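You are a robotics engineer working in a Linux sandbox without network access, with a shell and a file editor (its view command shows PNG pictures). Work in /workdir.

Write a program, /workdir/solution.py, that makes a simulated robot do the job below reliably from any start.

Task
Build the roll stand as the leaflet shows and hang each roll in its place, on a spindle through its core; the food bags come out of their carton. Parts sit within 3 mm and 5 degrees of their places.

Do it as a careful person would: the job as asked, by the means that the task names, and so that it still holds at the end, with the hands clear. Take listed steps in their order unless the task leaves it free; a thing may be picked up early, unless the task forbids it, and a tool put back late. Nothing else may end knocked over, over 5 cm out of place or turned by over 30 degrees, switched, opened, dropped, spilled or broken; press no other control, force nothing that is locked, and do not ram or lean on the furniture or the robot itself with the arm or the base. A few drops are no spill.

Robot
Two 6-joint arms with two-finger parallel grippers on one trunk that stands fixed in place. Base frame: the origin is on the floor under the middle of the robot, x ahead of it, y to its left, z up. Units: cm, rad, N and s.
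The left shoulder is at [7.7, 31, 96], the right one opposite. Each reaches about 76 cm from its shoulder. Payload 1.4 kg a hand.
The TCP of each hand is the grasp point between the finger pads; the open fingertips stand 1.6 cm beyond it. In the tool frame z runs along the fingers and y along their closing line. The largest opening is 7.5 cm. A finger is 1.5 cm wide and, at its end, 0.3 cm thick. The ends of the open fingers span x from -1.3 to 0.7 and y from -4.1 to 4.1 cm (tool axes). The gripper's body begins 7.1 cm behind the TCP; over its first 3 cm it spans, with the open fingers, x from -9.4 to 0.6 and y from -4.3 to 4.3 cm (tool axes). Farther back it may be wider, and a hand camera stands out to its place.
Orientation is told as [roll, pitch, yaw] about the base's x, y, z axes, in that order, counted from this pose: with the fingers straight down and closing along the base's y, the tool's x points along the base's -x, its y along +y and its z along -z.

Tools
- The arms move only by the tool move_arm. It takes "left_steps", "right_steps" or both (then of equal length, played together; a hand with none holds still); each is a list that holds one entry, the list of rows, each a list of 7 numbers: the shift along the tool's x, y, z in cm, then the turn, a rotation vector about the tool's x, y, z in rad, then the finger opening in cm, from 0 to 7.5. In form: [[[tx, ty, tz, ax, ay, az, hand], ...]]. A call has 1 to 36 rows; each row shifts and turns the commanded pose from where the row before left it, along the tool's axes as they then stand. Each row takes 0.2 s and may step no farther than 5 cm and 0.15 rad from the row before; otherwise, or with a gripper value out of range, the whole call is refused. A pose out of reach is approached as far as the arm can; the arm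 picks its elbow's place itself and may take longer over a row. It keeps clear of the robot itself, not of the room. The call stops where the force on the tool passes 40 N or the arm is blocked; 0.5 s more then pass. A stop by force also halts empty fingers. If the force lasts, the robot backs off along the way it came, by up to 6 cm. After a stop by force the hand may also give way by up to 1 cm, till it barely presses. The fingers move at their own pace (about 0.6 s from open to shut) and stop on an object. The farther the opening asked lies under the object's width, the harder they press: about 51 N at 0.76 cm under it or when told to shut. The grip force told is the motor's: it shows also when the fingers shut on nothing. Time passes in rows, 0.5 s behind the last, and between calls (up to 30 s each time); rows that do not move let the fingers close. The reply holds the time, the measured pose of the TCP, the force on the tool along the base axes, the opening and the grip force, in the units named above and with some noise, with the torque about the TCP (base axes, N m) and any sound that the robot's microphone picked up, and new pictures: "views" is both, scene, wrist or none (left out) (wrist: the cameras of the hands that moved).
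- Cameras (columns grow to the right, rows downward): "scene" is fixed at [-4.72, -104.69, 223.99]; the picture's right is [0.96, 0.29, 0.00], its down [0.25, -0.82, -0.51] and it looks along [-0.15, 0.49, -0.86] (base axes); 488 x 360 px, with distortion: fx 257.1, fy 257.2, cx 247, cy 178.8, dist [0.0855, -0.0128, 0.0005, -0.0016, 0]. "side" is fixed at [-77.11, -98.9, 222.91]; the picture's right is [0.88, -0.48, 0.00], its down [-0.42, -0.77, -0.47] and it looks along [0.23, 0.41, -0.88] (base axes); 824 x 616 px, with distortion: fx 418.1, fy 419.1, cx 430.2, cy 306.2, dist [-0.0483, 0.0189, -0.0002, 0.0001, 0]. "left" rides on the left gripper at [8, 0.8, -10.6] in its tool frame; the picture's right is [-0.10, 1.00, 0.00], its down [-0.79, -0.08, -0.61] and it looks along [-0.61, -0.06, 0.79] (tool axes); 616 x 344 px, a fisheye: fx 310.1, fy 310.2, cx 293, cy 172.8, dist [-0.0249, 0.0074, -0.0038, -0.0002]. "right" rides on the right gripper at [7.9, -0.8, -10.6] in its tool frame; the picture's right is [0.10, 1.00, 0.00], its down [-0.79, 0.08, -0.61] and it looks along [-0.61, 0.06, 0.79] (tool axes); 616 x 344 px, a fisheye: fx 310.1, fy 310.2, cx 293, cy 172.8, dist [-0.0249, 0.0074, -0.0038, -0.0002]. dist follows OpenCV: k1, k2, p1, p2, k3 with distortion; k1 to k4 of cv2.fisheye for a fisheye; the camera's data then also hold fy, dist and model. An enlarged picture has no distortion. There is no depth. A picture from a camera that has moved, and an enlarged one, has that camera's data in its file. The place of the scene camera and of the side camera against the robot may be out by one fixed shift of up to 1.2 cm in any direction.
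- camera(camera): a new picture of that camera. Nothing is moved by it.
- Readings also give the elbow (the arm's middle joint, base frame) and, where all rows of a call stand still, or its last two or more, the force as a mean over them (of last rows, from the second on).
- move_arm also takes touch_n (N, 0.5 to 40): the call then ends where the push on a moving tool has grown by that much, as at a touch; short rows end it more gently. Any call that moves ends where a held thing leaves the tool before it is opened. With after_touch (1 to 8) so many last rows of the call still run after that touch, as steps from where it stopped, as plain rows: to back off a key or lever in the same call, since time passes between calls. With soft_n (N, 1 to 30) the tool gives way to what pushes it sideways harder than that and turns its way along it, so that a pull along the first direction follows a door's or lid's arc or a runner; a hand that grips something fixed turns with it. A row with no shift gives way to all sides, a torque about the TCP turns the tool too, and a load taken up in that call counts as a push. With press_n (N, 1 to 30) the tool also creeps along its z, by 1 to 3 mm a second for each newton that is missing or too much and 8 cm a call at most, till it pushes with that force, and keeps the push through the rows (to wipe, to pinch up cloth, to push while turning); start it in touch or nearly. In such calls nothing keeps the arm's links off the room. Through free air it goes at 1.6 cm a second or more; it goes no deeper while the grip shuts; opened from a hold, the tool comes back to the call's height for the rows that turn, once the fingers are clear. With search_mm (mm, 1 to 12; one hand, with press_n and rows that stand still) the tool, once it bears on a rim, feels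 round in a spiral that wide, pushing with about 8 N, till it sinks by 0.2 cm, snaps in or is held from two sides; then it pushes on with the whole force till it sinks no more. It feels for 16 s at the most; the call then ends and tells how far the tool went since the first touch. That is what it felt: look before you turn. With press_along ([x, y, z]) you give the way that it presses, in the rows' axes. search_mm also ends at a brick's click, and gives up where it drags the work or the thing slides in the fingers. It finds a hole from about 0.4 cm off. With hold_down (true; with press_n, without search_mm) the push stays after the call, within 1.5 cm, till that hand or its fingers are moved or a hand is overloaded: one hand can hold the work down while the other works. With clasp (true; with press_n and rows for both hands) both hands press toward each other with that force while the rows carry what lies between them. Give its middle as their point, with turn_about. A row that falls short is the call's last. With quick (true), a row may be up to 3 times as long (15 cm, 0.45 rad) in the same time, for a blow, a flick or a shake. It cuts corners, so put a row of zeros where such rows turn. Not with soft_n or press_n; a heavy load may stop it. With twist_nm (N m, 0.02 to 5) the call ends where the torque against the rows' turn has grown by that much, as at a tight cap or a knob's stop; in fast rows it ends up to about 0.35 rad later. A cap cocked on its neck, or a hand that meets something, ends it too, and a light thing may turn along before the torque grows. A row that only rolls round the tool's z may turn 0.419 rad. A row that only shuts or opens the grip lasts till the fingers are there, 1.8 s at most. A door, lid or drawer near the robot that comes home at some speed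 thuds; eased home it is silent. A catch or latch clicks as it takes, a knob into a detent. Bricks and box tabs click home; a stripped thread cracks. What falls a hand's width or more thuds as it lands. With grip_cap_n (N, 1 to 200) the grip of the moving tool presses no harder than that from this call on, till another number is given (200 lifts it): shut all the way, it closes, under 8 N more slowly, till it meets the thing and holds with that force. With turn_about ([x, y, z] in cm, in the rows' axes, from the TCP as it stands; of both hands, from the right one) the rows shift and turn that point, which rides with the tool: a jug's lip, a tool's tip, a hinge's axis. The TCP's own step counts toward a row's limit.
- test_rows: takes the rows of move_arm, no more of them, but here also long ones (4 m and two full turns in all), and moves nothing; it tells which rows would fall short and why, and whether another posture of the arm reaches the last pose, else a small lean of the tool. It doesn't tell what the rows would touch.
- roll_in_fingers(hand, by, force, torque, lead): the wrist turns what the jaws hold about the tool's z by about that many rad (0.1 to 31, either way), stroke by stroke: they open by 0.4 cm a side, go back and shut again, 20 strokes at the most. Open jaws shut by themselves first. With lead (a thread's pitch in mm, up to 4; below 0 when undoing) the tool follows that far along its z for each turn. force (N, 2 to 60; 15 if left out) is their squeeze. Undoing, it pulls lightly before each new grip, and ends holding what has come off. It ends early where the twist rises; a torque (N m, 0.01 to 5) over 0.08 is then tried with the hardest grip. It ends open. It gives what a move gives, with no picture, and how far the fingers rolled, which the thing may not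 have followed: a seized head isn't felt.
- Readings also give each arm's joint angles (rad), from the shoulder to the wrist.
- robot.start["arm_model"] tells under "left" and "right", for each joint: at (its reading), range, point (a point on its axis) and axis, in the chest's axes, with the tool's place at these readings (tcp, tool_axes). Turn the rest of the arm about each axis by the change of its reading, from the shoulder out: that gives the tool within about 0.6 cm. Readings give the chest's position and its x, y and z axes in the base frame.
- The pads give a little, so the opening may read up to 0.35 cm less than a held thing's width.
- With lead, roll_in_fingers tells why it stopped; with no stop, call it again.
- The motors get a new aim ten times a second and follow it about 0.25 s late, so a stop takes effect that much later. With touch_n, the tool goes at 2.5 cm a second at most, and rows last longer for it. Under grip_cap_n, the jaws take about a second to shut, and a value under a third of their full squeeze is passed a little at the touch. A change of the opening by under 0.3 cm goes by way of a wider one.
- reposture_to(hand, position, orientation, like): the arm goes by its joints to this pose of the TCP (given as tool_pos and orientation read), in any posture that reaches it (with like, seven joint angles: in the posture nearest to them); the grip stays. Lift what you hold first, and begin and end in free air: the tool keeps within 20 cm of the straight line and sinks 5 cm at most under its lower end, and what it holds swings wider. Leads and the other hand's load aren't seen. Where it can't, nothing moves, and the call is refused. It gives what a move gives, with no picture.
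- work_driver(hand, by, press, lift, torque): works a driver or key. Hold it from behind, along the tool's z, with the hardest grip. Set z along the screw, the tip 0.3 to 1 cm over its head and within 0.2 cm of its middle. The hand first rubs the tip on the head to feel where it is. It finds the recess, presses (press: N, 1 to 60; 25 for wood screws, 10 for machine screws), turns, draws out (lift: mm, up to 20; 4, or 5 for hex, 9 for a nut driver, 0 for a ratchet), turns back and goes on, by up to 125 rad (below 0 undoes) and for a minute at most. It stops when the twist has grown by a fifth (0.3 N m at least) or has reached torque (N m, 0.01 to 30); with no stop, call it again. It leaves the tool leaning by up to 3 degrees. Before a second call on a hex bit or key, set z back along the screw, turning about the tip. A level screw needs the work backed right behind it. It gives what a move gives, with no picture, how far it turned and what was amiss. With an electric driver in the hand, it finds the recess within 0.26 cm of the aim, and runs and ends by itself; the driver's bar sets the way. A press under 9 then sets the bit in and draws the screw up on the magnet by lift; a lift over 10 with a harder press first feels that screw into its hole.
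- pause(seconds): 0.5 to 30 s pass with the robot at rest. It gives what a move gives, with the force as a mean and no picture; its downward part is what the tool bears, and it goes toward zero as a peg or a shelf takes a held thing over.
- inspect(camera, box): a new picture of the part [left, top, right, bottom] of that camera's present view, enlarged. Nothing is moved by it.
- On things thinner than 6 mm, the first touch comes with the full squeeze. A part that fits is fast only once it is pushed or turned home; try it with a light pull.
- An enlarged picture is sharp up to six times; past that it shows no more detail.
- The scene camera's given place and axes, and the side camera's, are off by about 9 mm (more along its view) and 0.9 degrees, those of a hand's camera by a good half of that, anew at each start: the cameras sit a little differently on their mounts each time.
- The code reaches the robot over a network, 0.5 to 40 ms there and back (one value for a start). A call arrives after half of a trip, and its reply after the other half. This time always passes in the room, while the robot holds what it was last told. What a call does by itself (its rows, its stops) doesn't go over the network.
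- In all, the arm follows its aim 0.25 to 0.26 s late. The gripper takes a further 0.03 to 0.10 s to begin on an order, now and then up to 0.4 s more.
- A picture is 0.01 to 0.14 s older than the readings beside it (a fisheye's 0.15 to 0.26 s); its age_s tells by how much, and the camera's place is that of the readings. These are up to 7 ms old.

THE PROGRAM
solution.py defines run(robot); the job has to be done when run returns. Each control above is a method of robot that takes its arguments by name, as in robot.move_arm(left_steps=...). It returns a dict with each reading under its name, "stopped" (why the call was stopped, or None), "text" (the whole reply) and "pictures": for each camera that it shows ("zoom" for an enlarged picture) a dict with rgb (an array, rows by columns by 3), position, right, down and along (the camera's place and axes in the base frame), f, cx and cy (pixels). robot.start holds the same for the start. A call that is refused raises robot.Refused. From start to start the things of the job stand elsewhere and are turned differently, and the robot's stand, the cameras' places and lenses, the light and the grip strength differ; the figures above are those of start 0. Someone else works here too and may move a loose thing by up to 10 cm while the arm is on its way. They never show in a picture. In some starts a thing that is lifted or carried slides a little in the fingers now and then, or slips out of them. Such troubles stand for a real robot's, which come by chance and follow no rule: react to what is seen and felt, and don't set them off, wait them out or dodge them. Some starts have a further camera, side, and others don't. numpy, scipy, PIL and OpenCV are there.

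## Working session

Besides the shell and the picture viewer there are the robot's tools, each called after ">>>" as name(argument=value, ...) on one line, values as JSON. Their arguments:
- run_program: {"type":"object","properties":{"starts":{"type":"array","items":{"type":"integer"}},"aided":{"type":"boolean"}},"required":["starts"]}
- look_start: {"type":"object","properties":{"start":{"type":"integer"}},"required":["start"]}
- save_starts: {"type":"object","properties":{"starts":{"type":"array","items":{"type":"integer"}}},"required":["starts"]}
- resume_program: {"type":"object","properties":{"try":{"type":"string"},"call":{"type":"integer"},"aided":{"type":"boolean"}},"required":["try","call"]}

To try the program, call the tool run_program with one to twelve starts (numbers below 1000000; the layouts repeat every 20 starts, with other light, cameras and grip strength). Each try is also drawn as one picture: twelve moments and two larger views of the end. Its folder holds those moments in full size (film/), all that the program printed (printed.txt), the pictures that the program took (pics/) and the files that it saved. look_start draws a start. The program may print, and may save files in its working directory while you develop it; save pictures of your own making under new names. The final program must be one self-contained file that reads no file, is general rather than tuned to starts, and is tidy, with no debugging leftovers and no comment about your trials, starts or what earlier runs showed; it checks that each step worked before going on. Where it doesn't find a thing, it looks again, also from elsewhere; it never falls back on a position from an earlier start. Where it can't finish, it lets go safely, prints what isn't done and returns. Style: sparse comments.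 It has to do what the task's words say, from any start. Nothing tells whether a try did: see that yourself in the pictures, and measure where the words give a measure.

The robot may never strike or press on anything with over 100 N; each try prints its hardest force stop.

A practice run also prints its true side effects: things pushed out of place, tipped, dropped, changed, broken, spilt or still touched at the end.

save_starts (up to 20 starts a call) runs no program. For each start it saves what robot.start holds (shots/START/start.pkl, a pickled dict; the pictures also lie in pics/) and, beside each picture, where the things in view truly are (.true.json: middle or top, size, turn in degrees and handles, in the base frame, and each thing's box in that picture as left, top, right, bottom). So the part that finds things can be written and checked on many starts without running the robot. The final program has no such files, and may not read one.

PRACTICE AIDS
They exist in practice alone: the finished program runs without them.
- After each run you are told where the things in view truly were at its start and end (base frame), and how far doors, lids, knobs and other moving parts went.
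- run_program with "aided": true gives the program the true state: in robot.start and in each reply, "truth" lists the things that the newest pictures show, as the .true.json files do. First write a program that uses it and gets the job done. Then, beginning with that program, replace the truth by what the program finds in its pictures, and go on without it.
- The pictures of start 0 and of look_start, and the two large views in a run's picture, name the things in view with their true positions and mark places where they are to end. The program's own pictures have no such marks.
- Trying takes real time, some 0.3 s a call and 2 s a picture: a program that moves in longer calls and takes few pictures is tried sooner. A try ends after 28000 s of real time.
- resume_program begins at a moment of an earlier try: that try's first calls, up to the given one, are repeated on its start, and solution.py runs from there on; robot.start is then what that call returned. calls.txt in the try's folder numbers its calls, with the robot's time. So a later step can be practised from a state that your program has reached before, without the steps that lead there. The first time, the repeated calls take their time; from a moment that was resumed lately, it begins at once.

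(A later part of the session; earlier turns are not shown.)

```bash
cd /workdir && cat src/g_skills.py
```

```text
# ---------------------------------------------------------------- handling

TOUCH = 22
SQUEEZE = {"carton": 14, **dict.fromkeys(ROLLS, 35)}
LEANS = np.arange(-0.2, 0.91, 0.1)
EDGEWAYS = (-np.pi / 2, np.pi / 2)
NO_WAY = -np.inf, None


def grips(xs, zs, leans, spins=0.0, best=(0.0, 0.2), weights=(0.06, 0.6)):
    """Tool poses across a part, in its axes, and what each costs for straying from the best x and lean.

    Both count forward, away from the hand's camera.
    """
    x, z, lean, flip, spin = grid(xs, zs, leans, (0, np.pi), spins)
    poses = turn(X, spin) @ turn(Z, flip) @ shift(x, 0, z) @ turn(Y, -lean) @ FINGERS_DOWN
    cost = weights[0] * abs(x - best[0]) + weights[1] * abs(lean - best[1]) + 0.4 * (z - z.min()) + 0.6 * abs(spin)
    return poses, cost


def usual_grips(part):
    if part.shape is PANEL:
        poses, cost = grips((-10.3, -6.5, -5.6, -4.7, -1.2, 0, 1.2, 4.7, 5.6), 0, LEANS, best=(1.5, 0.3), weights=(0.08, 0.6))
        return shift(z=panel_top(poses[:, 0, 3]) - 2.4) @ poses, cost
    if part.shape is RAIL:
        faces = grips(np.arange(-9, 9.1, 1.5), 2.1, LEANS)
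        edges = grips(np.arange(-1.2, 1.3, 0.3), 0.2, (-0.1, 0, 0.1, 0.2), EDGEWAYS, best=(0, 0))
        return np.vstack([faces[0], shift(z=1.6) @ edges[0]]), np.r_[faces[1], edges[1] - 0.8]
    if part.shape is CARTON:
        return grips(np.arange(-4, 4.1, 1), 3.4, LEANS, best=(-2, 0.2))
    if part.shape is SPINDLE:
        return grips(np.arange(-4, 4.1, 2), (0.4, 1.1, 1.4), LEANS, (-0.4, 0, 0.4))
    return grips(np.arange(-8, 8.1, 1), 0.3, LEANS[:10], (-0.4, 0, 0.4), best=(-3, 0.4), weights=(0.1, 0.8))


def girth(part, grasps):
    """The part's width between the pads."""
    edgeways = (abs(grasps[..., 2, 1]) > 0.7) & (not isinstance(part.shape, Rod))
    return np.where(edgeways, part.shape.high[2], 2 * part.shape.high[1])


def backed(grasps, distance):
    """Grips drawn straight off the part."""
    away = unit(np.cross(grasps[..., :3, 1], X))
    away *= -np.sign((away * grasps[..., :3, 2]).sum(-1, keepdims=True))
    return along(away * np.asarray(distance)[..., None]) @ grasps


def ends_of(part):
    """Points on each end of a part."""
    skin = part.shape.skin
    return [apply(part.pose, skin[side * skin[:, 0] > 0.6 * part.shape.high[0]][::3]) for side in (-1, 1)]


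class Worker(Watcher):
    """Picks things up, passes them from hand to hand and puts them down."""

    def around(self, part):
        return [other for other in self.still() if not other.rides(part)]

    def obstacles(self, part):
        return [other for other in self.around(part) if other.name not in ("board", "table")]

    def packed(self, part):
        return part.holder in self.named("carton")

    def mistrust(self, part):
        """Unless a hand has it, the part is to be looked for anew, along with the carton that it is in."""
        if not any(part.rides(hand) for hand in self.hands):
            self.forget(part.holder if self.packed(part) else part)

    def forward(self, rod):
        """Turns a held rod's axes so that its x points away from the hand's camera and its z toward the hand."""
        tool = inv(rod.place)
        self.reframe(rod, rod.pose @ turn(X, np.arctan2(tool[1, 2], -tool[2, 2])) @ turn(Z, np.pi * (tool[0, 0] > 0)))

    def ease(self, hand, part, places, grasps):
        """How well the hand gets at the part with each grip at each place: 1 is well, 0 is only just."""
        places, grasps = np.broadcast_arrays(places, grasps)
        tools = places @ grasps
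        ease = np.minimum(hand.reaches(tools, raised(tools, 8.0), places @ backed(grasps, 5)) / 0.14, 1)
        k = ease > 0
        if k.any():
            fingers = apply(tools[k], finger_skin(np.minimum(girth(part, grasps[k]) + 0.7, OPEN)))
            ease[k] = np.minimum(ease[k], (clearance(fingers, self.around(part), far=0.5) + 0.15) / 0.6)
            k = ease > 0
        if k.any():
            ease[k] = np.minimum(ease[k], self.gaps(hand, hand.solve(tools[k])[0], BODY_SKIN, self.around(part), 1.8) / 1.8)
        return ease

    def serves(self, hand, goals):
        """Whether the grip on the held part will do at these stages."""
        return all(self.ease(hand, hand.held, stage, inv(hand.held.place)).max() > 0 for stage in goals)

    def rate(self, hand, part, options, stages, enough=1):
        """The merit of each grip, up to 2; at least the best few are worked out. At each stage one pose has to serve."""
        grasps, cost = options
        room = np.min([np.ones(len(cost))] + [hand.reaches(stage[:, None] @ grasps).max(0) for stage in stages], axis=0)
        hope = np.where(room > 0.04, 2 * np.minimum(room / 0.14, 1) - cost, -np.inf)
        order = np.argsort(-hope)[:np.isfinite(hope).sum()]
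        merit = np.full(len(cost), -np.inf)
        for some in (order[k:k + 30] for k in range(0, len(order), 30)):
            if (merit > hope[some[0]]).sum() >= enough:
                break
            ease = np.minimum(clearance(apply(grasps[some], BODY_SKIN), [Part("", part.shape, shift())], far=1.4) - 0.2, 1)
            for stage in stages:
                k = ease > 0.3
                ease[k] = np.minimum(ease[k], self.ease(hand, part, stage[:, None], grasps[some[k]]).max(0))
            merit[some] = np.where(ease > 0.3, 2 * ease - cost[some], -np.inf)
        return merit

    def choose(self, hand, part, options, stages):
        """The merit of the best grip, and that grip."""
        merit = self.rate(hand, part, options, stages)
        return merit.max(), options[0][merit.argmax()]

    def sight(self, hands, part):
        """Tells whether a part shows where it is thought to be. If it seems to have slid or pivoted, that is noted."""
        views, watched = self.shoot(*hands), [part] + [part.holder] * (part.holder in self.things)
        fit = self.recheck(hands, {thing: unsure(thing) for thing in watched}, views)
        ends, share = fit.support([part], across=True) if fit else (0, 0.0)
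        if fit and fit.support([part])[0] < (10 if part.holder.name in ROLLS else 25):
            return False
        if self.packed(part) or (ends >= 5 and share > 0.7):
            return bool(fit)
        place, doubt = part.place, part.doubt
        self.relocate(part, views, 0.16 if fit and ends < 5 else 0.05)
        if apart(place, part.place, 10) > 1.0:
            return False
        part.place, part.doubt = place, doubt
        return bool(fit)

    def seek(self, hand, part):
        """Looks at a part with this hand's camera from one place after another, and tells whether it showed."""
        eyes, hands, place = [], [hand] + [self.other(hand)] * part.rides(self.other(hand)), part.place
        while not self.sight(hands, part):
            eyes.append(hand.camera.pose)
            if len(eyes) > 4:
                part.place = place
                return False
            self.watch(hand, ends_of(part), span=(24, 36), steep=0.25 if len(hands) > 1 else 0.8, unlike=eyes)
        return True

    def opening_for(self, hand, part, grasp):
        """The opening that leaves the fingers as far from the part as from its neighbours."""
        plays = np.r_[0.7, np.arange(1.0, 3.6, 0.5)]
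        openings = np.minimum(girth(part, grasp) + plays, OPEN)
        others = self.around(part) + [p for p in self.limbs(self.other(hand)) if not p.rides(part)]
        return openings[np.argmax(np.minimum(plays / 2, clearance(apply(part.pose @ grasp, finger_skin(openings)), others)))]

    def take(self, hand, part, grasp):
        """Looks at the part from just off it, comes in and shuts the fingers on it."""
        def off(distance):
            return part.pose @ backed(grasp, distance)

        self.jaws(hand, OPEN)
        gaps = np.arange(2.0, 12.0, 0.5)
        free = clearance(apply(off(gaps), finger_skin(OPEN)), self.still()) > 1.3
        gap = gaps[np.argmax(free & (clearance(apply(off(gaps), finger_skin(0.0)), [part]) > 1.3))]
        if not part.rides(self.other(hand)):
            self.make_room(hand, off(np.array([0, gap])), 3.0)
        self.go(hand, off(gap + 1))
        self.settle(hand, off(gap), 0.5)
        expected = part.pose
        if not self.seek(hand, part) or apart(expected, part.pose, 10) > 2.0:
            self.mistrust(part)
            raise Trouble(f"the {part.name} is not where it was")
        if apart(hand.pose, off(gap), 10) > 1.2:
            self.go(hand, off(gap))
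            self.look([hand], {part: 4 * SEEN})
        opening, width = self.opening_for(hand, part, grasp), girth(part, grasp)
        self.jaws(hand, opening)
        self.settle(hand, off(gap - 0.8), 0.25)
        if self.slide(hand, off(0.15), touch_n=TOUCH):
            self.slide(hand, off(gap))
            self.mistrust(part)
            raise Trouble(f"the fingers met something on their way to the {part.name}")
        self.settle(hand, off(0), 0.2, 5, way=(off(0) - off(1))[:3, 3])
        self.jaws(hand, 0, grip_cap_n=SQUEEZE.get(part.name, 200))
        if abs(hand.width + 0.1 - width) > 0.3 + 0.06 * width:
            self.jaws(hand, opening)
            self.slide(hand, off(gap))
            self.mistrust(part)
            raise Trouble(f"the fingers did not close on the {part.name}")
        grasp = nudge(grasp, offset(grasp, inv(part.pose) @ hand.pose) * (1, 0, 1, 0, 1, 0))
        part.home = part.place if part.home is None else part.home
        part.holder, part.place, part.doubt = hand, inv(grasp), SEEN
        hand.held, hand.girth, self.recent = part, width, []

    def lift(self, hand):
        """Raises the held part till it is free."""
        part, heights = hand.held, np.arange(2.5, 9.0, 0.5)
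        free = clearance(apply(raised(part.pose, heights), part.shape.skin), self.still()) > 1.5
        if self.slide(hand, raised(hand.pose, heights[np.argmax(free)] + 0.5), touch_n=30):
            raise Trouble(f"the {part.name} is caught")

    def let_go(self, hand, holder):
        """Opens the fingers and draws them off the part, which stays with this holder."""
        part, hand.held, self.recent = hand.held, None, []
        grasp = inv(part.pose) @ hand.pose
        self.relax(hand)
        part.put(part.pose, holder)
        self.jaws(hand, self.opening_for(hand, part, grasp), grip_cap_n=200)
        poses = part.pose @ backed(grasp, np.arange(1.5, 9.0, 0.5))
        gaps = clearance(apply(poses, finger_skin(0.0)), self.still() + self.limbs(self.other(hand)), far=1.5)
        if self.slide(hand, poses[np.argmax(np.where(hand.reaches(poses) > -0.02, gaps, -9))], touch_n=TOUCH):
            raise Trouble(f"the {hand.name} hand is caught at the {part.name}")

    def carrying(self, hand, pose):
        """The tool pose that brings the held part to this pose."""
        return pose @ inv(hand.held.pose) @ hand.pose

    def put_down(self, hand, places):
        """Sets the held part down at the first handy one of these places. If it has pivoted, that rights it."""
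        part = hand.held
        pivots = np.radians([0, -12, 12, -24, 24, -36, 36, -48, 48])
        skins = apply(self.board.pose @ raised(places, 0.6), part.shape.skin)
        merit = 4 * clearance(skins, [thing for thing in self.things if not thing.rides(hand)], far=0.5)
        merit -= np.linspace(0, 0.6, len(places))
        ease = self.ease(hand, part, self.board.pose @ places[:, None], inv(turn(Y, pivots) @ part.place))
        k, n = np.unravel_index(np.argmax(ease + merit[:, None] - 1.5 * abs(pivots)), ease.shape)
        pose, pivot = self.board.pose @ places[k], turn(Y, pivots[n])
        self.go(hand, raised(pose @ inv(pivot @ part.place), 3.5 + 22 * abs(np.sin(pivots[n]))))
        self.look([hand], {part: 0.25 * unsure(part)})
        part.place = pivot @ part.place
        self.slide(hand, self.carrying(hand, raised(pose, 1.5)), pace=0.8, free=not n)
        if not n:
            self.settle(hand, self.carrying(hand, raised(pose, 1.0)), 0.25)
        self.slide(hand, self.carrying(hand, raised(pose, -0.1)), free=False, touch_n=TOUCH)
        self.let_go(hand, self.board)
        part.place, part.doubt = places[k], unsure(part)
        if isinstance(part.shape, Rod):
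            self.reframe(part, unspun(part.pose))

    def put_back(self, hand):
        """Sets the held part down in a rack or a cradle, or else on a free spot. The carton goes where it stood."""
        part = hand.held
        if part.shape is CARTON:
            return self.put_down(hand, part.home[None])
        x, flip = grid((0, -3, 3), (0, np.pi))
        places = (rests(part)[:, None] @ shift(x) @ turn(Z, flip)).reshape(-1, 4, 4)
        if isinstance(part.shape, Rod):
            self.forward(part)
            x, y, yaw = RANDOM.uniform((-6, -56, -np.pi), (24, 52, np.pi), (3000, 3)).T
            spots = flat_pose(x, y, ground(x, y) + part.shape.radius, yaw)
            skins = apply(self.board.pose @ spots, part.shape.skin)
            free = (clearance(skins, self.obstacles(part), far=2.5) > 2) & (clearance(skins, [self.board], far=1) > -0.2)
            places = (np.vstack([places, spots[free][:30]])[:, None] @ turn(X, np.linspace(-0.8, 0.8, 5))).reshape(-1, 4, 4)
        return self.put_down(hand, places)

    def meeting(self, first, second, merit):
        """A level frame in the air in which two hands can work together and which of their ways suits it, or None.

        Each of first and second is a hand with its tool poses in the frame's axes: a row of them for each way.
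        """
        count = 40000
        x, y, z, yaw, spin = RANDOM.uniform((26, -22, 86, -np.pi, -1.5), (54, 24, 108, np.pi, 1.5), (count, 5)).T
        frames, way = flat_pose(x, y, z, yaw) @ turn(X, spin), RANDOM.integers(len(merit), size=count)
        k, room, toil = np.arange(count), np.full(count, 0.25), 0.05 * z + 0.15 * self.overhang(frames)
        for hand, poses in (first, second):
            for step in range(poses.shape[1]):
                tools = frames[k] @ poses[way[k], step]
                q, left = hand.solve(tools)
                room[k] = np.minimum(room[k], left)
                travel = np.linalg.norm((q - hand.q) * JOINT_LEVERS, axis=1)
                toil[k] += (0.003 * travel + 0.5 * tools[:, 2, 2] + 0.1 * self.overhang(tools)) / poses.shape[1]
                k = k[room[k] > 0.08]
        (hand, poses), (other, others) = first, second
        for i in k[np.argsort(toil[k] - merit[way[k]] - 5 * room[k])][:600]:
            ghost = hand.ghost(frames[i] @ poses[way[i], 0])
            q, others_q = hand.solve(frames[i] @ poses[way[i]])[0], other.solve(frames[i] @ others[way[i]])[0]
            if (self.gaps(other, others_q, BODY_SKIN, ghost, 2.0).min() > 1.8 and all(
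                    self.gaps(*arm, parts=self.still(), far=4.5).min() > 4 for arm in ((hand, q), (other, others_q)))):
                return frames[i], way[i]
        return None

    def plan_hand_over(self, giver, gives, takes):
        """From rated grips of both hands, the best way to pass a part: its merit, the two grips and the meeting pose."""
        pairs = np.column_stack(grid(*(np.flatnonzero(np.isfinite(merit)) for _, merit in (gives, takes))))
        if not len(pairs):
            return None
        i, j = RANDOM.permutation(pairs)[:1500].T
        gripper = [Part("", p.shape, shift(y=side * 1.5)) for p, side in zip(giver.body, (-1, 1, 0, 0))]
        skin = np.vstack([finger_skin(OPEN), BODY_SKIN])[::2]
        gap = clearance(apply(inv(gives[0][i]) @ takes[0][j], skin), gripper, far=3.0)
        merit = np.where(gap > 1.5, 0.5 * (gives[1][i] - 2) + takes[1][j] + 0.4 * (gap - 3), -np.inf)
        k = np.argsort(-merit)[:min(np.isfinite(merit).sum(), 200)]
        gives, takes = gives[0][i[k]], takes[0][j[k]]
        found = len(k) and self.meeting((giver, backed(gives[:, None], (0, 4))),
                                        (self.other(giver), backed(takes[:, None], (0, 7))), merit[k])
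        return (merit[k[found[1]]] - 0.4, gives[found[1]], takes[found[1]], found[0]) if found else None

    def plan_passing(self, first, part, takes, and_back):
        """The merit and the steps of passing a part on from this hand, and perhaps back, into one of these rated grips."""
        options, second, last = usual_grips(part), self.other(first), []
        if second.held or first.held not in (part, None):
            return NO_WAY
        if and_back:
            way = self.plan_hand_over(second, (options[0], self.rate(second, part, options, [], np.inf)), takes)
            if not way:
                return NO_WAY
            takes, last = (way[1][None], np.array(way[:1])), [(first, *way[2:])]
        if first.held:
            gives = inv(part.place)[None], np.full(1, 2.0)
        else:
            gives = options[0], self.rate(first, part, options, [part.pose[None]], np.inf)
        way = self.plan_hand_over(first, gives, takes)
        return (way[0], [(first, way[1], None)] * (not first.held) + [(second, *way[2:])] + last) if way else NO_WAY

    def plan(self, part, options, goals, takers):
        """The best way to get a part into one of these hands with a grip that serves at the goals: merit and steps."""
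        if part.holder in takers and self.serves(part.holder, goals):
            return 2.0, []
        ways = [NO_WAY]
        for hand in takers:
            if not hand.held and part.holder not in self.hands:
                merit, grasp = self.choose(hand, part, options, [part.pose[None], *goals])
                ways.append((merit, [(hand, grasp, None)]))
        if best_of(ways)[0] < 0.2:
            takes = {hand: (options[0], self.rate(hand, part, options, goals, np.inf)) for hand in takers}
            ways += [self.plan_passing(self.other(hand), part, takes[hand], False) for hand in takers]
            for k, hand in enumerate(takers * 8):
                if best_of(ways)[0] < -0.6 - 0.08 * k and (part.shape is not PANEL or part.holder is hand):
                    ways.append(self.plan_passing(hand, part, takes[hand], True))
        return best_of(ways) if np.isfinite(best_of(ways)[0]) else NO_WAY

    def fetch(self, part, steps):
        """Each step is a hand, its grip, and where the other hand is to offer the part if that has it."""
        if steps is None:
            self.mistrust(part)
            raise Trouble(f"no hand can bring the {part.name} to its place")
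        for hand, grasp, pose in steps:
            giver = self.other(hand)
            if pose is None:
                self.take(hand, part, grasp)
                self.lift(hand)
            else:
                self.go(giver, self.carrying(giver, pose))
                self.take(hand, part, grasp)
                self.let_go(giver, hand)
        return part.holder
```

```bash
cd /workdir && cat src/h_job.py src/j_run.py src/z_run.py
```

```text
# ---------------------------------------------------------------- the stand

class Slot:
    """A place in the stand, with the poses in the base's axes in which a part fills it, and the parts now in it."""

    def __init__(self, label, name, places):
        self.label, self.name, self.places = label, name, places
        self.parts, self.redone, self.marks = {}, 0, np.zeros((0, 3))


class Seat(Slot):
    """The part's ends, at the lever from its middle, meet the joint at the entry's height; it is clear at the depth."""

    def __init__(self, label, name, places, lever, entry, depth):
        super().__init__(label, name, places)
        self.lever, self.entry, self.depth = lever, entry, depth

    def tilted(self, first, second, x=0.0, first_y=0.0, second_y=0.0):
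        """Poses beside the seated one, from the heights and sideways shifts of the part's -x end and +x end."""
        return (shift(x, (first_y + second_y) / 2, (first + second) / 2)
                @ turn(Z, (second_y - first_y) / (2 * self.lever)) @ turn(Y, (first - second) / (2 * self.lever)))

    def way_in(self):
        """One end feels its way in with a sideways sweep, then the other."""
        t = np.linspace(0, 1, 121)
        first = self.entry + np.interp(t, (0, 0.15, 0.5, 0.7), (0.45, -0.4, -0.55, -0.7))
        second = self.entry + np.interp(t, (0, 0.15, 0.5, 0.7, 1), (1.5, 0.65, 0.5, -0.4, -0.6))
        early, late = (np.interp(t, (a, a + 0.05, a + 0.15, a + 0.35), (0, 1, 1, 0)) for a in (0.13, 0.65))
        sweep = 0.4 * np.sin(2 * np.pi * t / 0.15)
        if self.name == "panel":
            x = np.interp(t, (0.4, 0.55, 1), (0.45, -0.15, 0))
        else:
            x = 0.35 * (early + 0.5 * late) * np.sin(2 * np.pi * t / 0.1)
        return self.tilted(first, second, x, early * sweep, (early + late) * sweep)


ACROSS = turn(Z, [np.pi / 2, -np.pi / 2])
IN_PLACE = spread(0.35, 0.15, 0.25, 0.4, 0.8, 0.7)


def misfit(part, place):
    """How far a part of the stand is from its place, along itself or at its ends across; 1 is what is allowed."""
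    ends = apply(inv(place) @ part.place, [(-GROOVE_Y, 0, 0), (GROOVE_Y, 0, 0)])
    lengthwise, across = {"panel": (0.35, 0.4), "rail": (0.35, 0.4), "spindle": (0.19, 0.55)}.get(part.name, (0.19, 0.8))
    return max(abs(ends[:, 0].mean()) / lengthwise, abs(ends[:, 1:]).max() / across)


class Builder(Worker):
    """Puts the stand together."""

    def __init__(self, robot):
        super().__init__(robot)
        self.grooves = [Seat(f"{side} panel", "panel", shift(0, [y], FLOOR), 14, 1.0, 1.0)
                        for side, y in (("right", -GROOVE_Y), ("left", GROOVE_Y))]
        self.notches = [Seat(f"{end} rail", "rail", shift(x, 0, FLOOR + z - NOTCH) @ ACROSS, GROOVE_Y, NOTCH, 3.4)
                        for end, x, z in zip(("rear", "front"), (RAIL_X, -RAIL_X), RAIL_SEATS[::-1])]
        self.slots, self.base = self.grooves + self.notches, None

    def slot_of(self, part):
        return next((slot for slot in self.slots if part in slot.parts), None)

    def vacate(self, slot):
        if slot:
            for part in slot.parts:
                part.doubt = unsure(part)
            slot.parts = {}

    def forget(self, part):
        self.vacate(self.slot_of(part))
        super().forget(part)

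    def take(self, hand, part, grasp):
        super().take(hand, part, grasp)
        self.vacate(self.slot_of(part))

    def examine(self, slot, hands, doubts):
        """Looks at the parts in a slot, with enlarged views of a spindle's ends."""
        return self.recheck(hands, doubts, self.close_ups(hands, apply(self.base.pose, slot.marks)))

    def shift_view(self, hand, slot, eyes):
        """Takes a camera to where it sees the nearer end of a slot's last part from a new side."""
        eyes.append(hand.camera.pose)
        ends = sorted(ends_of(list(slot.parts)[-1]), key=lambda end: np.linalg.norm(end[0] - hand.shoulder()))
        self.watch(hand, ends[:1], span=(20, 30), steep=0.7, unlike=eyes)

    def audit(self, slot, hands, leeway=1.0):
        """Looks whether a slot's parts sit in their places. If they do not, the slot is to be filled anew."""
        doubts, eyes, shown = {**dict.fromkeys(slot.parts, IN_PLACE), self.base: NUDGED}, [], False
        for hand in hands + hands[:1] + [None]:
            if self.examine(slot, hands, doubts):
                shown, worst = True, max(misfit(*item) for item in slot.parts.items())
                if worst < leeway + 0.15 * slot.redone:
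                    for part, place in slot.parts.items():
                        part.place = place @ shift(offset(place, part.place)[0] * (part.shape is not RAIL))
                        part.doubt = None
                    return
            if hand:
                self.shift_view(hand, slot, eyes)
        slot.redone += 1
        for part in list(slot.parts) * (not shown):
            self.forget(part)
        self.vacate(slot)
        raise Trouble(f"the {slot.label} does not sit in its place")

    def align(self, hand, place, within, doubts):
        """Holds the part at this pose in the base's axes, as both cameras see it."""
        part = hand.held
        for _ in range(3):
            self.settle(hand, self.carrying(hand, self.base.pose @ place), within, 14)
            if not self.recheck([hand, self.other(hand)], doubts):
                raise Trouble(f"the {part.name} does not show over its place")
            if apart(part.pose, self.base.pose @ place, 14) < 2 * within:
                return

    def insert(self, hand, seat):
        part, observer, way = hand.held, self.other(hand), seat.way_in()
        place = seat.places[self.ease(hand, part, self.base.pose @ seat.places, inv(part.place)).argmax()]
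        self.go(hand, self.carrying(hand, self.base.pose @ raised(place, seat.depth + 3)))
        x, z = grid((10.5, 12, 13.5), (-1, 1, 3))
        mouth = np.c_[x, 0 * x, z + seat.entry]
        self.watch(observer, [apply(self.base.pose @ place, mouth * (side, 1, 1) + (0, y, 0))
                              for side in (-1, 1) for y in (-0.6, 0.6)], span=(22, 36), steep=0.35,
                   avoid=hand.ghost(self.carrying(hand, self.base.pose @ place)))
        doubts = {part: unsure(part), self.base: NUDGED}
        for aside in (0, 0.1, -0.1, 0.25, -0.25):
            aim = place @ shift(y=aside)
            self.align(hand, raised(aim @ way[0], seat.depth - seat.entry + 1.5), 0.5, doubts)
            self.align(hand, raised(aim @ way[0], seat.depth - seat.entry), 0.2, {part: 0.25 * doubts[part], self.base: 4 * SEEN})
            if self.enter(hand, seat, aim, doubts):
                self.let_go(hand, self.base)
                part.place, seat.parts = place, {part: place}
                return self.audit(seat, [observer, hand])
            self.slide(hand, raised(hand.pose, seat.depth + 1))
        raise Trouble(f"the {seat.label} does not go in")

    def enter(self, hand, seat, place, doubts):
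        """Works the held part into its seat, and tells whether it is home."""
        part, hands = hand.held, [hand, self.other(hand)]

        def height():
            self.recheck(hands, doubts)
            miss = offset(self.base.pose @ place, part.pose)
            return miss[2] + seat.lever * abs(miss[4]) if np.hypot(*miss[:2]) < 0.7 else np.inf

        self.slide(hand, *self.carrying(hand, self.base.pose @ place @ seat.way_in()), pace=0.22, free=False)
        if height() > seat.entry - 0.15:
            return False
        for push in (0.5, 1.2):
            t = np.linspace(0, 1, 25)
            z = np.interp(t, (0, 0.7), (seat.entry - 0.6, -push))
            way = seat.tilted(z, z, 0, *[0.15 * np.sin(4 * np.pi * t)] * 2)
            self.slide(hand, *self.carrying(hand, self.base.pose @ place @ way), pace=0.3, free=False)
            if height() < 0.35:
                return True
        return False

    def fill(self, seat, relay=None):
        """Fills a seat. If no hand gets a part there, the relay seat is filled and the other hand takes it from there."""
        parts, ways = [part for part in self.named(seat.name) if self.slot_of(part) in (None, relay)], []
        if not parts:
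            raise Trouble(f"the {seat.label} is missing")
        for part in [part for part in parts if part.holder in self.hands] or sorted(parts, key=lambda p: bool(self.slot_of(p))):
            ways.append((*self.plan(part, usual_grips(part), [self.base.pose @ seat.places], self.hands), part))
            if ways[-1][0] > 1.2:
                break
        merit, steps, part = best_of(ways)
        if relay and not relay.parts and merit < 0.5:
            return self.fill(relay)
        self.insert(self.fetch(part, steps), seat)


# ---------------------------------------------------------------- the whole job

class Job(Hanger):
    """Does one step after another, and picks up the thread after a setback."""

    def survey(self):
        self.find_board()
        self.place_trunk()
        for region in REGIONS[:2] + REGIONS[:5]:
            self.scan(region)
        absent = [part for part in self.things if not self.in_rack(part)]
        self.things = [part for part in self.things if part not in absent]
        self.base, self.carton, *rolls = laid_out(self.board)
        white = Part("white", ROLLS["white"], IN_CARTON, self.carton)
        white.doubt = SEEN
        self.missing = [self.base, self.carton, *rolls, white, *absent]
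        self.retrieve()

    def in_rack(self, part):
        place, merit = part.place, self.try_place(part, self.recent, 2 * SEEN)
        part.place, part.doubt = place, None
        return merit > 0.55

    def guesses(self, part):
        """Places in the board's axes at which a missing part may well be."""
        poses = [part.pose]
        if part.name == "white" and self.carton in self.things:
            poses += list(self.carton.pose @ IN_CARTON @ shift((0, -2.5, -5, -7.5, 2.5, 5)))
        if part.shape is SPINDLE:
            for roll in self.loose_rolls():
                if np.linalg.norm(roll.pose[:3, 3] - part.pose[:3, 3]) < 20:
                    poses += list(unspun(roll.pose) @ shift(np.arange(-15, 16, 3), 0, -CORE_PLAY))
        if isinstance(part.shape, Rod) and all(seat.parts for seat in self.grooves):
            poses += [self.base.pose @ raised(berth.places[0], CORE_PLAY * (part.shape is SPINDLE))
                      for berth in self.berths if not berth.parts]
        slides = (0, -3, 3, -6, 6) if part.shape in (PANEL, RAIL, SPINDLE) else (0,)
        return [inv(self.board.pose) @ pose for pose in poses] + [place @ shift(x) for x in slides for place in rests(part)]

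    def loose_rolls(self):
        return [roll for name in ROLLS for roll in self.named(name) if not self.slot_of(roll)]

    def nest(self, part):
        """Notes what a part that has been found lies in, and which way round the base is to be built on."""
        if self.in_carton(part):
            self.stow(part)
        if part is self.base and len(self.family(part)) == 1 and not -0.75 * np.pi < heading(part.pose) <= 0.25 * np.pi:
            part.place = part.place @ turn(Z, np.pi)
        for seat in [seat for seat in self.grooves + self.notches if seat.name == part.name and not seat.parts]:
            for place in seat.places[apart(self.base.pose @ seat.places, part.pose, 11) < 0.6]:
                part.holder, part.place, part.doubt, seat.parts = self.base, place, None, {part: place}
        for roll in self.loose_rolls() * (part.shape is SPINDLE):
            ends = apply(inv(roll.pose) @ part.pose, [(-ROLL_HALF, 0, 0), (ROLL_HALF, 0, 0)])
            if np.linalg.norm(ends[:, 1:], axis=1).max() < CORE_R and abs(ends[:, 0]).min() < 1.3 * ROLL_HALF:
                self.rest(part, roll)

    def retrieve(self):
        """Looks for all that is missing. What is not found stays missing."""
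        for part in list(self.missing):
            if part in self.missing and self.find(part, self.guesses(part)):
                self.nest(part)

    def step(self):
        """Does the next thing that is to be done; tells whether there was one."""
        if self.base not in self.things:
            raise Trouble("the base is missing")
        slot = next((slot for slot in self.slots if not slot.parts), None)
        if slot in self.berths:
            self.load(slot)
        elif slot in self.notches:
            self.fill(slot)
        elif slot and any(later.parts for later in self.notches):
            raise Trouble(f"the {slot.label} is out of place under the rails")
        elif slot:
            self.fill(slot, self.grooves[1] if slot is self.grooves[0] else None)
        elif self.carton.home is not None and (abs(offset(self.carton.home, self.carton.place)) > (2.5, 2.5, 9, 9, 9, 0.3)).any():
            self.move_carton(self.carton.home)
        else:
            for slot in self.slots[::-1]:
                self.audit(slot, self.hands, 1.3)
            return False
        return True

    def recover(self, setbacks):
        """Finds out how things stand. After every second setback in a row, rolls and spindles are taken up afresh."""
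        for hand in self.hands:
            self.relax(hand)
            if hand.held and self.in_carton(hand.held):
                roll = hand.held
                self.let_go(hand, self.carton)
                self.stow(roll)
            self.rise(hand, 1.5)
        for hand in self.hands * (setbacks == 3):
            self.scan(REGIONS[2], [hand])
        for hand, part in [(hand, hand.held) for hand in self.hands if hand.held]:
            seen = self.seek(self.other(hand), part)
            for thing in self.contents(part):
                if seen and not self.seek(self.other(hand), thing):
                    self.forget(thing)
            if not seen or part is self.carton or (setbacks % 2 == 0 and isinstance(part.shape, Rod)):
                self.put_back(hand)
            if not seen:
                self.forget(part)
        if self.base in self.things and not self.seek(min(self.hands, key=lambda hand: bool(hand.held)), self.base):
            self.forget(self.base)
        self.retrieve()

    def work(self):
        setbacks = 0
        for _ in range(45):
            try:
                if self.base is None:
                    self.survey()
                elif setbacks:
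                    self.recover(setbacks)
                if not self.step():
                    return True
                setbacks = 0
            except (Trouble, self.robot.Refused) as trouble:
                print(f"Setback: {trouble}.")
                setbacks += 1
                if setbacks > 7:
                    break
        return False

    def withdraw(self):
        """Sets down what is still held, and takes the hands clear of the work."""
        for hand in self.hands * 3:
            try:
                if hand.held:
                    self.put_back(hand)
                self.park(hand)
            except (Trouble, self.robot.Refused) as trouble:
                print(f"Setback: {trouble}.")


def run(robot):
    job = Job(robot)
    done = job.work()
    job.withdraw()
    undone = [slot.label for slot in job.slots if not slot.parts] or ["putting the carton back and the last check"]
    print("The stand is built and the rolls hang." if done else f"Not done: {', '.join(undone)}.")cat: src/z_run.py: No such file or directory
```

```bash
cd /workdir && cat src/e_cell.py src/d_hand.py
```

```text
# ---------------------------------------------------------------- moving

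FAR, SAFE_X = 7.5, -12.0
JOINT_LEVERS = np.array([45, 50, 35, 25, 22, 15])


def clearance(points, parts, radius=0.0, far=FAR):
    """For each set of balls of this radius, how far it stays from the parts, up to far."""
    gaps = np.full(len(points), far + radius)
    low, high = points.min(1) - gaps[:, None], points.max(1) + gaps[:, None]
    for part in parts:
        pose, shape = part.pose, part.shape
        corners = apply(pose, box(*np.c_[shape.low, shape.high].ravel()))
        rows = np.flatnonzero(((low < corners.max(0)) & (high > corners.min(0))).all(1))
        local = apply(inv(pose), points[rows])
        row, k = np.nonzero(np.maximum(shape.low - local, local - shape.high).max(2) < gaps[rows, None])
        for some in np.array_split(np.arange(len(row)), len(row) // 5000 + 1):
            np.minimum.at(gaps, rows[row[some]], shape.distance(local[row[some], k[some]]))
    return gaps - radius


class Cell:
    """The robot among the things that it knows of."""

    def __init__(self, robot):
        self.robot = robot
        self.hands = self.left, self.right = [Hand(name, robot.start) for name in ("left", "right")]
        self.board, self.trunk = Part("board", BOARD, np.eye(4)), Part("trunk", TRUNK, np.eye(4))
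        shapes = {"rack": RACK, "chocks": CHOCKS, "leaflet": LEAFLET, "table": TABLE, "wall": WALL}
        self.fixtures = [self.board, self.trunk] + [Part(*item, np.eye(4), self.board) for item in shapes.items()]
        self.things, self.missing = [], []

    def other(self, hand):
        return self.left if hand is self.right else self.right

    def limbs(self, *hands):
        """The parts of these arms, and what they carry."""
        return [p for hand in hands for p in hand.body + hand.arm + [t for t in self.things if t.rides(hand)]]

    def still(self):
        return self.fixtures + [t for t in self.things if not any(t.rides(hand) for hand in self.hands)]

    def call(self, control, **arguments):
        reply = getattr(self.robot, control)(**arguments)
        for hand in self.hands:
            hand.read(reply)
        return reply

    def send(self, hand, poses, **options):
        """Commands these poses in turn. Returns None, or why the arm did not get through them."""
        if apart(hand.command, poses[0], 30) > 4.4:
            poses = np.concatenate([line(hand.command, poses[0])[1:-1], poses])
        for some in np.array_split(poses, -(-len(poses) // 36)):
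            steps = offset(np.concatenate([hand.command[None], some[:-1]]), some)
            rows = np.c_[steps, np.full(len(steps), hand.opening)].tolist()
            reply = self.call("move_arm", **{hand.name + "_steps": [rows]}, **options)
            hand.command = some[-1]
            if reply["stopped"] or "as far as the arm can" in reply["text"]:
                hand.command = hand.reading
                return reply["stopped"] or "out of reach"
        return None

    def follow(self, hand, path, pace, free=True, **options):
        """Goes along joint angles. In free air, what the arm falls short by is added to later commands."""
        stopped = self.send(hand, hand.rows(path, pace), **options)
        if free and not stopped:
            hand.lag = np.clip(hand.lag + 0.7 * (path[-1] - hand.q), -0.06, 0.06)
        self.check_hold(hand)
        return stopped

    def check_hold(self, hand):
        if hand.held and hand.width < 0.5 * hand.girth:
            part, hand.held = hand.held, None
            self.forget(part)
            raise Trouble(f"the {part.name} slipped out of the {hand.name} hand")

    def forget(self, part):
        """The part, and what goes with it, is no longer where it was thought to be."""
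        part.put(part.pose, self.board)
        lost = [part] + [thing for thing in self.things if thing.rides(part) and thing is not part]
        self.things = [thing for thing in self.things if thing not in lost]
        self.missing += lost

    def contents(self, part):
        return [thing for thing in self.things if thing.holder is part]

    def reframe(self, rod, pose):
        """Gives a round part other axes, and leaves it and its contents where they are."""
        inside = [(thing, thing.pose) for thing in self.contents(rod)]
        rod.doubt = carried(rod.doubt, inv(rod.pose) @ pose)
        rod.put(pose, rod.holder)
        for thing, kept in inside:
            thing.put(kept, rod)

    def relax(self, hand):
        """Stops pressing on whatever the hand touches."""
        self.follow(hand, np.array([hand.q] * 2), 1.0, free=False)

    def slide(self, hand, *targets, pace=1.5, **options):
        """Goes along straight lines."""
        return self.follow(hand, hand.way_to(*targets), pace, **options)

    def settle(self, hand, target, within=0.15, lever=10.0, way=-Z):
        """Goes to a pose in free air till the readings agree. Each go has a run-up, so that friction acts alike."""
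        (goal, before), room = hand.solve(np.array([target, along(-way) @ target]))
        before = goal + np.copysign(np.maximum(abs(before - goal), hand.FRICTION), before - goal) * (room[1] > 0.01)
        for attempt in range(5):
            if apart(hand.pose, target, lever) < within * 1.15 ** attempt:
                return
            stopped = self.follow(hand, np.vstack([hand.way_to(hand.pose_at(before)), goal]), 0.8)
            if stopped:
                raise Trouble(f"the {hand.name} hand was stopped: {stopped}")

    def jaws(self, hand, opening, **options):
        hand.opening = float(np.clip(opening, 0, OPEN))
        self.send(hand, np.array([hand.command] * 3), **options)

    def skin(self, hand):
        """Points all over the gripper and its load, in the tool's axes."""
        loads = [apply(inv(hand.pose) @ t.pose, t.shape.skin) for t in self.things if t.rides(hand)]
        return np.vstack([finger_skin(hand.width), BODY_SKIN] + loads)

    def gaps(self, hand, q, skin=None, parts=None, far=FAR):
        """For each row of joint angles, how far arm and skin stay from the parts, up to far."""
        skin = self.skin(hand) if skin is None else skin
        parts = self.still() + self.limbs(self.other(hand)) if parts is None else parts
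        bones = clearance(hand.bones(q), [part for part in parts if part is not self.trunk], ARM_RADIUS, far)
        return np.minimum(clearance(apply(hand.pose_at(q), skin), parts, far=far), bones)

    def overhang(self, poses):
        """How far these poses are from the part of the table on which a falling thing would stay."""
        return np.maximum(SAFE_X - (inv(self.board.pose) @ poses)[..., 0, 3], 0)

    def level(self, hand):
        """Whether something lies loose in the hand's load, so that it must not tilt."""
        return bool(hand.held and self.contents(hand.held))

    def levelled(self, hand, poses):
        """These tool poses, turned as little as will do for a load that must not tilt."""
        if not self.level(hand):
            return poses
        axis = (poses @ hand.held.place)[:, :3, 0]
        tilt = np.einsum("ni,nij->nj", unit(np.cross(Z, axis)) * np.arcsin(axis[:, 2:]), poses[:, :3, :3])
        return nudge(poses, np.c_[0 * tilt, tilt])

    def route(self, hand, goal, margin):
        """A free path of joint angles to the goal, or None. It keeps the margin but for near its ends."""
        ends = np.array([hand.q, hand.solve(goal)[0]])
        slack = np.minimum(self.gaps(hand, ends) - 0.3, margin)
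        share = np.clip(RANDOM.uniform(-0.4, 1.4, (160, 1)), 0, 1)
        between = hand.pose_at(ends[0] + share * (ends[1] - ends[0]) + RANDOM.normal(0, 0.12, (160, 6)))
        aside = RANDOM.uniform((-18, -16, -4), (10, 16, 24), (160, 3)) * RANDOM.uniform(0.2, 1, (160, 1))
        q, room = hand.solve(along(aside) @ self.levelled(hand, between))
        nodes = np.vstack([ends, q[room > 0.02]])
        if hand.held:
            overhang = self.overhang(hand.pose_at(nodes) @ hand.held.place)
            nodes = nodes[overhang < overhang[:2].max() + 1 + 8 * max(2 - margin, 0)]

        def leg(a, b):
            path = np.linspace(a, b, int(np.linalg.norm((b - a) * JOINT_LEVERS) / 1.8) + 2)
            if self.level(hand):
                path, room = hand.solve(self.levelled(hand, hand.pose_at(path)))
                if (room[1:-1] < 0).any() or abs(np.diff(path, axis=0)).max() > 0.3:
                    return None
                path[[0, -1]] = a, b
            away = np.linalg.norm((path[:, None] - ends) * JOINT_LEVERS, axis=2)
            need = np.minimum((slack + 0.1 * away).min(1), margin)
            return path if (self.gaps(hand, path, far=margin + 0.1) >= need).all() else None

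        legs = {(0, 1): leg(*ends)}
        if legs[0, 1] is not None:
            return legs[0, 1]
        nodes = np.vstack([ends, nodes[2:][self.gaps(hand, nodes[2:], far=margin + 0.1) > margin]])
        cost = cdist(nodes * JOINT_LEVERS, nodes * JOINT_LEVERS) + 4
        while len(legs) < 120:
            before = dijkstra(cost, indices=0, return_predecessors=True)[1]
            if before[1] < 0:
                break
            way = [1]
            while way[0]:
                way.insert(0, before[way[0]])
            for a, b in zip(way, way[1:]):
                if (a, b) not in legs:
                    legs[a, b] = leg(nodes[a], nodes[b])
                if legs[a, b] is None:
                    cost[a, b] = cost[b, a] = 0
                    near = np.linalg.norm((nodes[:, None] - nodes[[a, b]]) * JOINT_LEVERS, axis=2) < 10
                    cost[np.ix_(*near.T)] *= 1.3
                    break
            else:
                return np.vstack([legs[pair] for pair in zip(way, way[1:])])
        return None

    def rise(self, hand, margin):
        """Takes the hand straight up out of a tight place, if that way is free."""
        poses = raised(hand.pose, np.arange(15.0))
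        q, room = hand.solve(poses)
        gaps = self.gaps(hand, q, far=margin + 0.1)
        free = np.logical_and.accumulate((gaps > min(gaps[0], 0.7) - 0.35) & (room > min(room[0], 0) - 0.02))
        best = np.argmax(np.where(free, gaps, -np.inf))
        if gaps[best] > gaps[0] + 0.3:
            self.slide(hand, poses[best], touch_n=30)

    def go(self, hand, goal):
        if hand.reaches(goal) < -0.01:
            raise Trouble(f"the {hand.name} hand cannot reach its goal")
        self.make_room(hand, goal[None])
        self.travel(hand, goal)

    def travel(self, hand, goal):
        """Goes to a pose around whatever is in the way. A spindle, held by its end, may droop."""
        margin = 4.0 if hand.held and hand.held.shape is SPINDLE else 2.5
        for share in (1.0, 0.8, 0.5, 0.3):
            path = self.route(hand, goal, margin * share)
            if path is not None:
                stopped = self.follow(hand, path, 2.0 if self.level(hand) else 2.6 if hand.held else 3.6)
                if stopped:
                    raise Trouble(f"the {hand.name} hand was stopped: {stopped}")
                return
            self.rise(hand, margin)
            if not self.other(hand).held:
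                self.park(self.other(hand))
        raise Trouble(f"no free way for the {hand.name} hand")

    def make_room(self, hand, poses, least=0.8):
        """Parks the other hand if it is near these poses. With a load it only shifts, and only if it is this near."""
        other = self.other(hand)
        gap = self.gaps(hand, hand.solve(poses)[0], parts=self.limbs(other)).min()
        if gap < 7 and not other.held:
            self.park(other)
        elif gap < least:
            spots = along(RANDOM.uniform((-20, -30, 0), (10, 30, 20), (300, 3))) @ other.pose
            q, room = other.solve(spots)
            parts = self.still() + self.limbs(hand) + [part for pose in poses for part in hand.ghost(pose)]
            toil = 0.04 * apart(other.pose, spots) + 0.2 * self.overhang(spots) + 99 * (room < 0.05)
            self.travel(other, spots[np.argmax(self.gaps(other, q, parts=parts) - toil)])

    def park(self, hand):
        y, yaw, lean = grid(np.arange(26, 50, 4.0), (-0.4, 0, 0.4), (0, 0.25))
        poses = flat_pose(26, hand.side * y, 104, yaw) @ turn(Y, -lean) @ FINGERS_DOWN
        q, room = hand.solve(poses)
        goal = poses[np.argmax(np.minimum(self.gaps(hand, q), 5) + 0.1 * y - abs(yaw) - lean - 99 * (room < 0.04))]
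        if apart(hand.pose, goal) < 3:
            return
        for margin in (3.0, 2.0, 1.5, 1.0):
            path = self.route(hand, goal, margin)
            if path is not None and not self.follow(hand, path, 3.0):
                return
            self.rise(hand, 3.0)
        raise Trouble(f"the {hand.name} hand cannot get out of the way")


# ---------------------------------------------------------------- hands

OPEN = 7.5
ARM_RADIUS = 4.5
BODY_SKIN = np.vstack([PALM.skin, CAMERA.skin])


def finger_skin(opening):
    half = np.asarray(opening)[..., None, None] / 2 * Y
    return np.concatenate([FINGERS[side].skin + side * half for side in (-1, 1)], -2)


class Hand:
    """An arm with its gripper and camera. Its true pose is its reading plus errors learnt from the pictures."""

    FRICTION = np.radians([0.12, 0.28, 0.16, 0.14, 0.14, 0.14])
    # Sigmas of the joints' offsets, their sag, the tool's offset, the shoulder's, and a rest that holds only nearby.
    ERRORS = np.r_[np.radians([0.6, 0.7, 0.8, 2.2, 2.2, 1.5, 0, 0.7, 0.7, 1.5, 2, 1]),
                   [0.3] * 3, [0.01] * 3, 1.2, 1.2, 0.5, 0.008, 0.008, 0.025, [0.09] * 3, [0.003] * 3]

    def __init__(self, name, start):
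        self.name, self.side = name, 1 if name == "left" else -1
        self.chain = Chain(start["arm_model"][name], np.array(start["chest position"]))
        self.mean, self.cov = np.zeros(30), np.eye(30)
        self.fingers = [Part("finger", FINGERS[side], np.eye(4), self) for side in (-1, 1)]
        self.body = self.fingers + [Part("palm", PALM, np.eye(4), self), Part("camera", CAMERA, np.eye(4), self)]
        lengths = np.linalg.norm(np.diff(self.chain.points[1:], axis=0), axis=1)
        self.links = [plain(OTHER, rings([(-3, ARM_RADIUS), (n + 3, ARM_RADIUS)], 8)) for n in lengths]
        self.held, self.girth, self.opening = None, 0.0, OPEN
        self.lag, self.drag, self.seen_at = np.zeros((3, 6))
        self.read(start)
        self.command = self.reading
        picture = start["pictures"][name]
        self.camera = Part("camera", None, inv(self.reading) @ camera_pose(picture), self)
        self.gains = white_balance(picture)
        self.lens = View(picture, self.camera, self.gains)

    def read(self, reply):
        self.reading = along(reply[self.name + "_tool_pos"])
        self.reading[:3, :3] = Rotation.from_euler("xyz", reply[self.name + "_orientation"]).as_matrix()
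        self.reading = self.reading @ FINGERS_DOWN
        self.q = self.chain.solve(self.reading)[0]
        self.width, self.force = reply[self.name + "_width"], np.array(reply[self.name + "_force"])
        for finger, side in zip(self.fingers, (-1, 1)):
            finger.place = shift(y=side * max(self.width, 0) / 2)
        self.place = self.pose_at(self.q)
        self.arm = self.arm_at(self.q)

    def arm_at(self, q):
        joints = self.chain.joints(q)[1]
        return [Part("arm", link, along(a) @ pointing(b - a)) for link, a, b in zip(self.links, joints[1:], joints[2:])]

    def ghost(self, pose):
        """The arm and the gripper as they will stand with the tool at this pose."""
        return self.arm_at(self.solve(pose)[0]) + [Part(part.name, part.shape, pose @ part.place) for part in self.body]

    @property
    def pose(self):
        return self.place

    def rides(self, other):
        return self is other

    def nearness(self, q):
        return np.exp(-np.linalg.norm(q - self.seen_at, axis=-1) / 0.6)

    def slopes(self, q):
        """How each unknown error moves the tool at these joint angles, in the tool's axes."""
        T, points, axes = self.chain.joints(q)
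        R, tcp = T[..., :3, :3], T[..., None, :3, 3]
        joints = np.concatenate([np.cross(axes, tcp - points) @ R, axes @ R], -1)
        load = (axes * np.cross((tcp + points[..., 5:, :]) / 2 - points, -Z)).sum(-1, keepdims=True) / 40
        shoulder = np.block([[R, 0 * R], [np.cross(np.eye(3), tcp - points[..., :1, :]) @ R, R]])
        tool = np.broadcast_to(np.eye(6), joints.shape)
        rest = tool * self.nearness(q)[..., None, None]
        return np.concatenate([joints, joints * load, tool, shoulder, rest], -2) * self.ERRORS[:, None]

    def pose_at(self, q):
        return nudge(self.chain.pose(q), self.mean @ self.slopes(q))

    def solve(self, T):
        """Joint angles that truly bring the tool to these poses, and the room left to the limits."""
        q, room = self.chain.solve(T)
        for _ in range(2):
            q, room = self.chain.solve(T @ inv(nudge(np.eye(4), self.mean @ self.slopes(q))))
        return q, room

    def reaches(self, *poses):
        """The least room over stacks of poses, element by element."""
        return np.min([self.solve(T)[1] for T in np.broadcast_arrays(*poses)], axis=0)

    def way_to(self, *poses):
        """Joint angles along straight lines from here through these poses."""
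        path, room = self.solve(line(self.pose, *poses))
        if room[1:].min() < min(room[0], 0) - 0.03:
            raise Trouble(f"the {self.name} hand cannot reach along its way")
        return np.vstack([self.q, path[1:]])

    def doubt(self):
        """The covariance of the tool's true pose, before a look."""
        keep = np.r_[np.ones(24), np.full(6, 0.9 * self.nearness(self.q))]
        self.mean, self.cov = self.mean * keep, self.cov * np.outer(keep, keep) + np.diag(1 - keep ** 2)
        self.seen_at = self.q
        self.place = self.pose_at(self.q)
        A = self.slopes(self.q)
        return A.T @ self.cov @ A

    def learn(self, cov):
        """Takes in that a look has put the tool at self.place, with this covariance."""
        A = self.slopes(self.q)
        before = A.T @ self.cov @ A
        gain = self.cov @ A @ inv(before)
        self.mean = self.mean + gain @ offset(self.pose_at(self.q), self.place)
        self.cov = self.cov - gain @ (before - cov) @ gain.T

    def restart(self, place):
        """Drops what has been learnt, and takes in that the tool is at about this pose."""
        self.mean, self.cov = np.zeros(30), np.eye(30)
        cov, self.place = 0.05 * self.doubt(), place
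        self.learn(cov)

    def shoulder(self):
        return self.chain.points[0] + (self.mean * self.ERRORS)[18:21]

    def bones(self, q):
        """Points along the arm's links."""
        points = self.chain.joints(q)[1]
        shares = np.linspace(0.2, 1, 5)[:, None]
        links = [points[..., k:k + 1, :] * (1 - shares) + points[..., k + 1:k + 2, :] * shares for k in (1, 2)]
        return np.concatenate(links + [points[..., 4:, :]], -2)

    def rows(self, path, pace):
        """The poses to command along a path of joint angles, with friction and lag allowed for."""
        poses = self.chain.pose(path)
        steps = offset(poses[:-1], poses[1:])
        cost = np.maximum(np.linalg.norm(steps[:, :3], axis=1), 27 * np.linalg.norm(steps[:, 3:], axis=1)) / pace
        way = np.r_[0, np.cumsum(cost)]
        share = np.linspace(0, 1, int(1.25 * way[-1]) + 3)
        eased = way[-1] * (share - np.sin(2 * np.pi * share) / (8 * np.pi))
        q = np.stack([np.interp(eased, way, joint) for joint in path.T], -1)
        drags = []
        for step in np.diff(q, axis=0):
            self.drag = np.clip(self.drag + 4 * step, -self.FRICTION, self.FRICTION)
            drags.append(self.drag)
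        q = q[1:] + self.lag + drags
        return self.chain.pose(np.clip(q, self.chain.limits[:, 0] + 0.004, self.chain.limits[:, 1] - 0.004))
```

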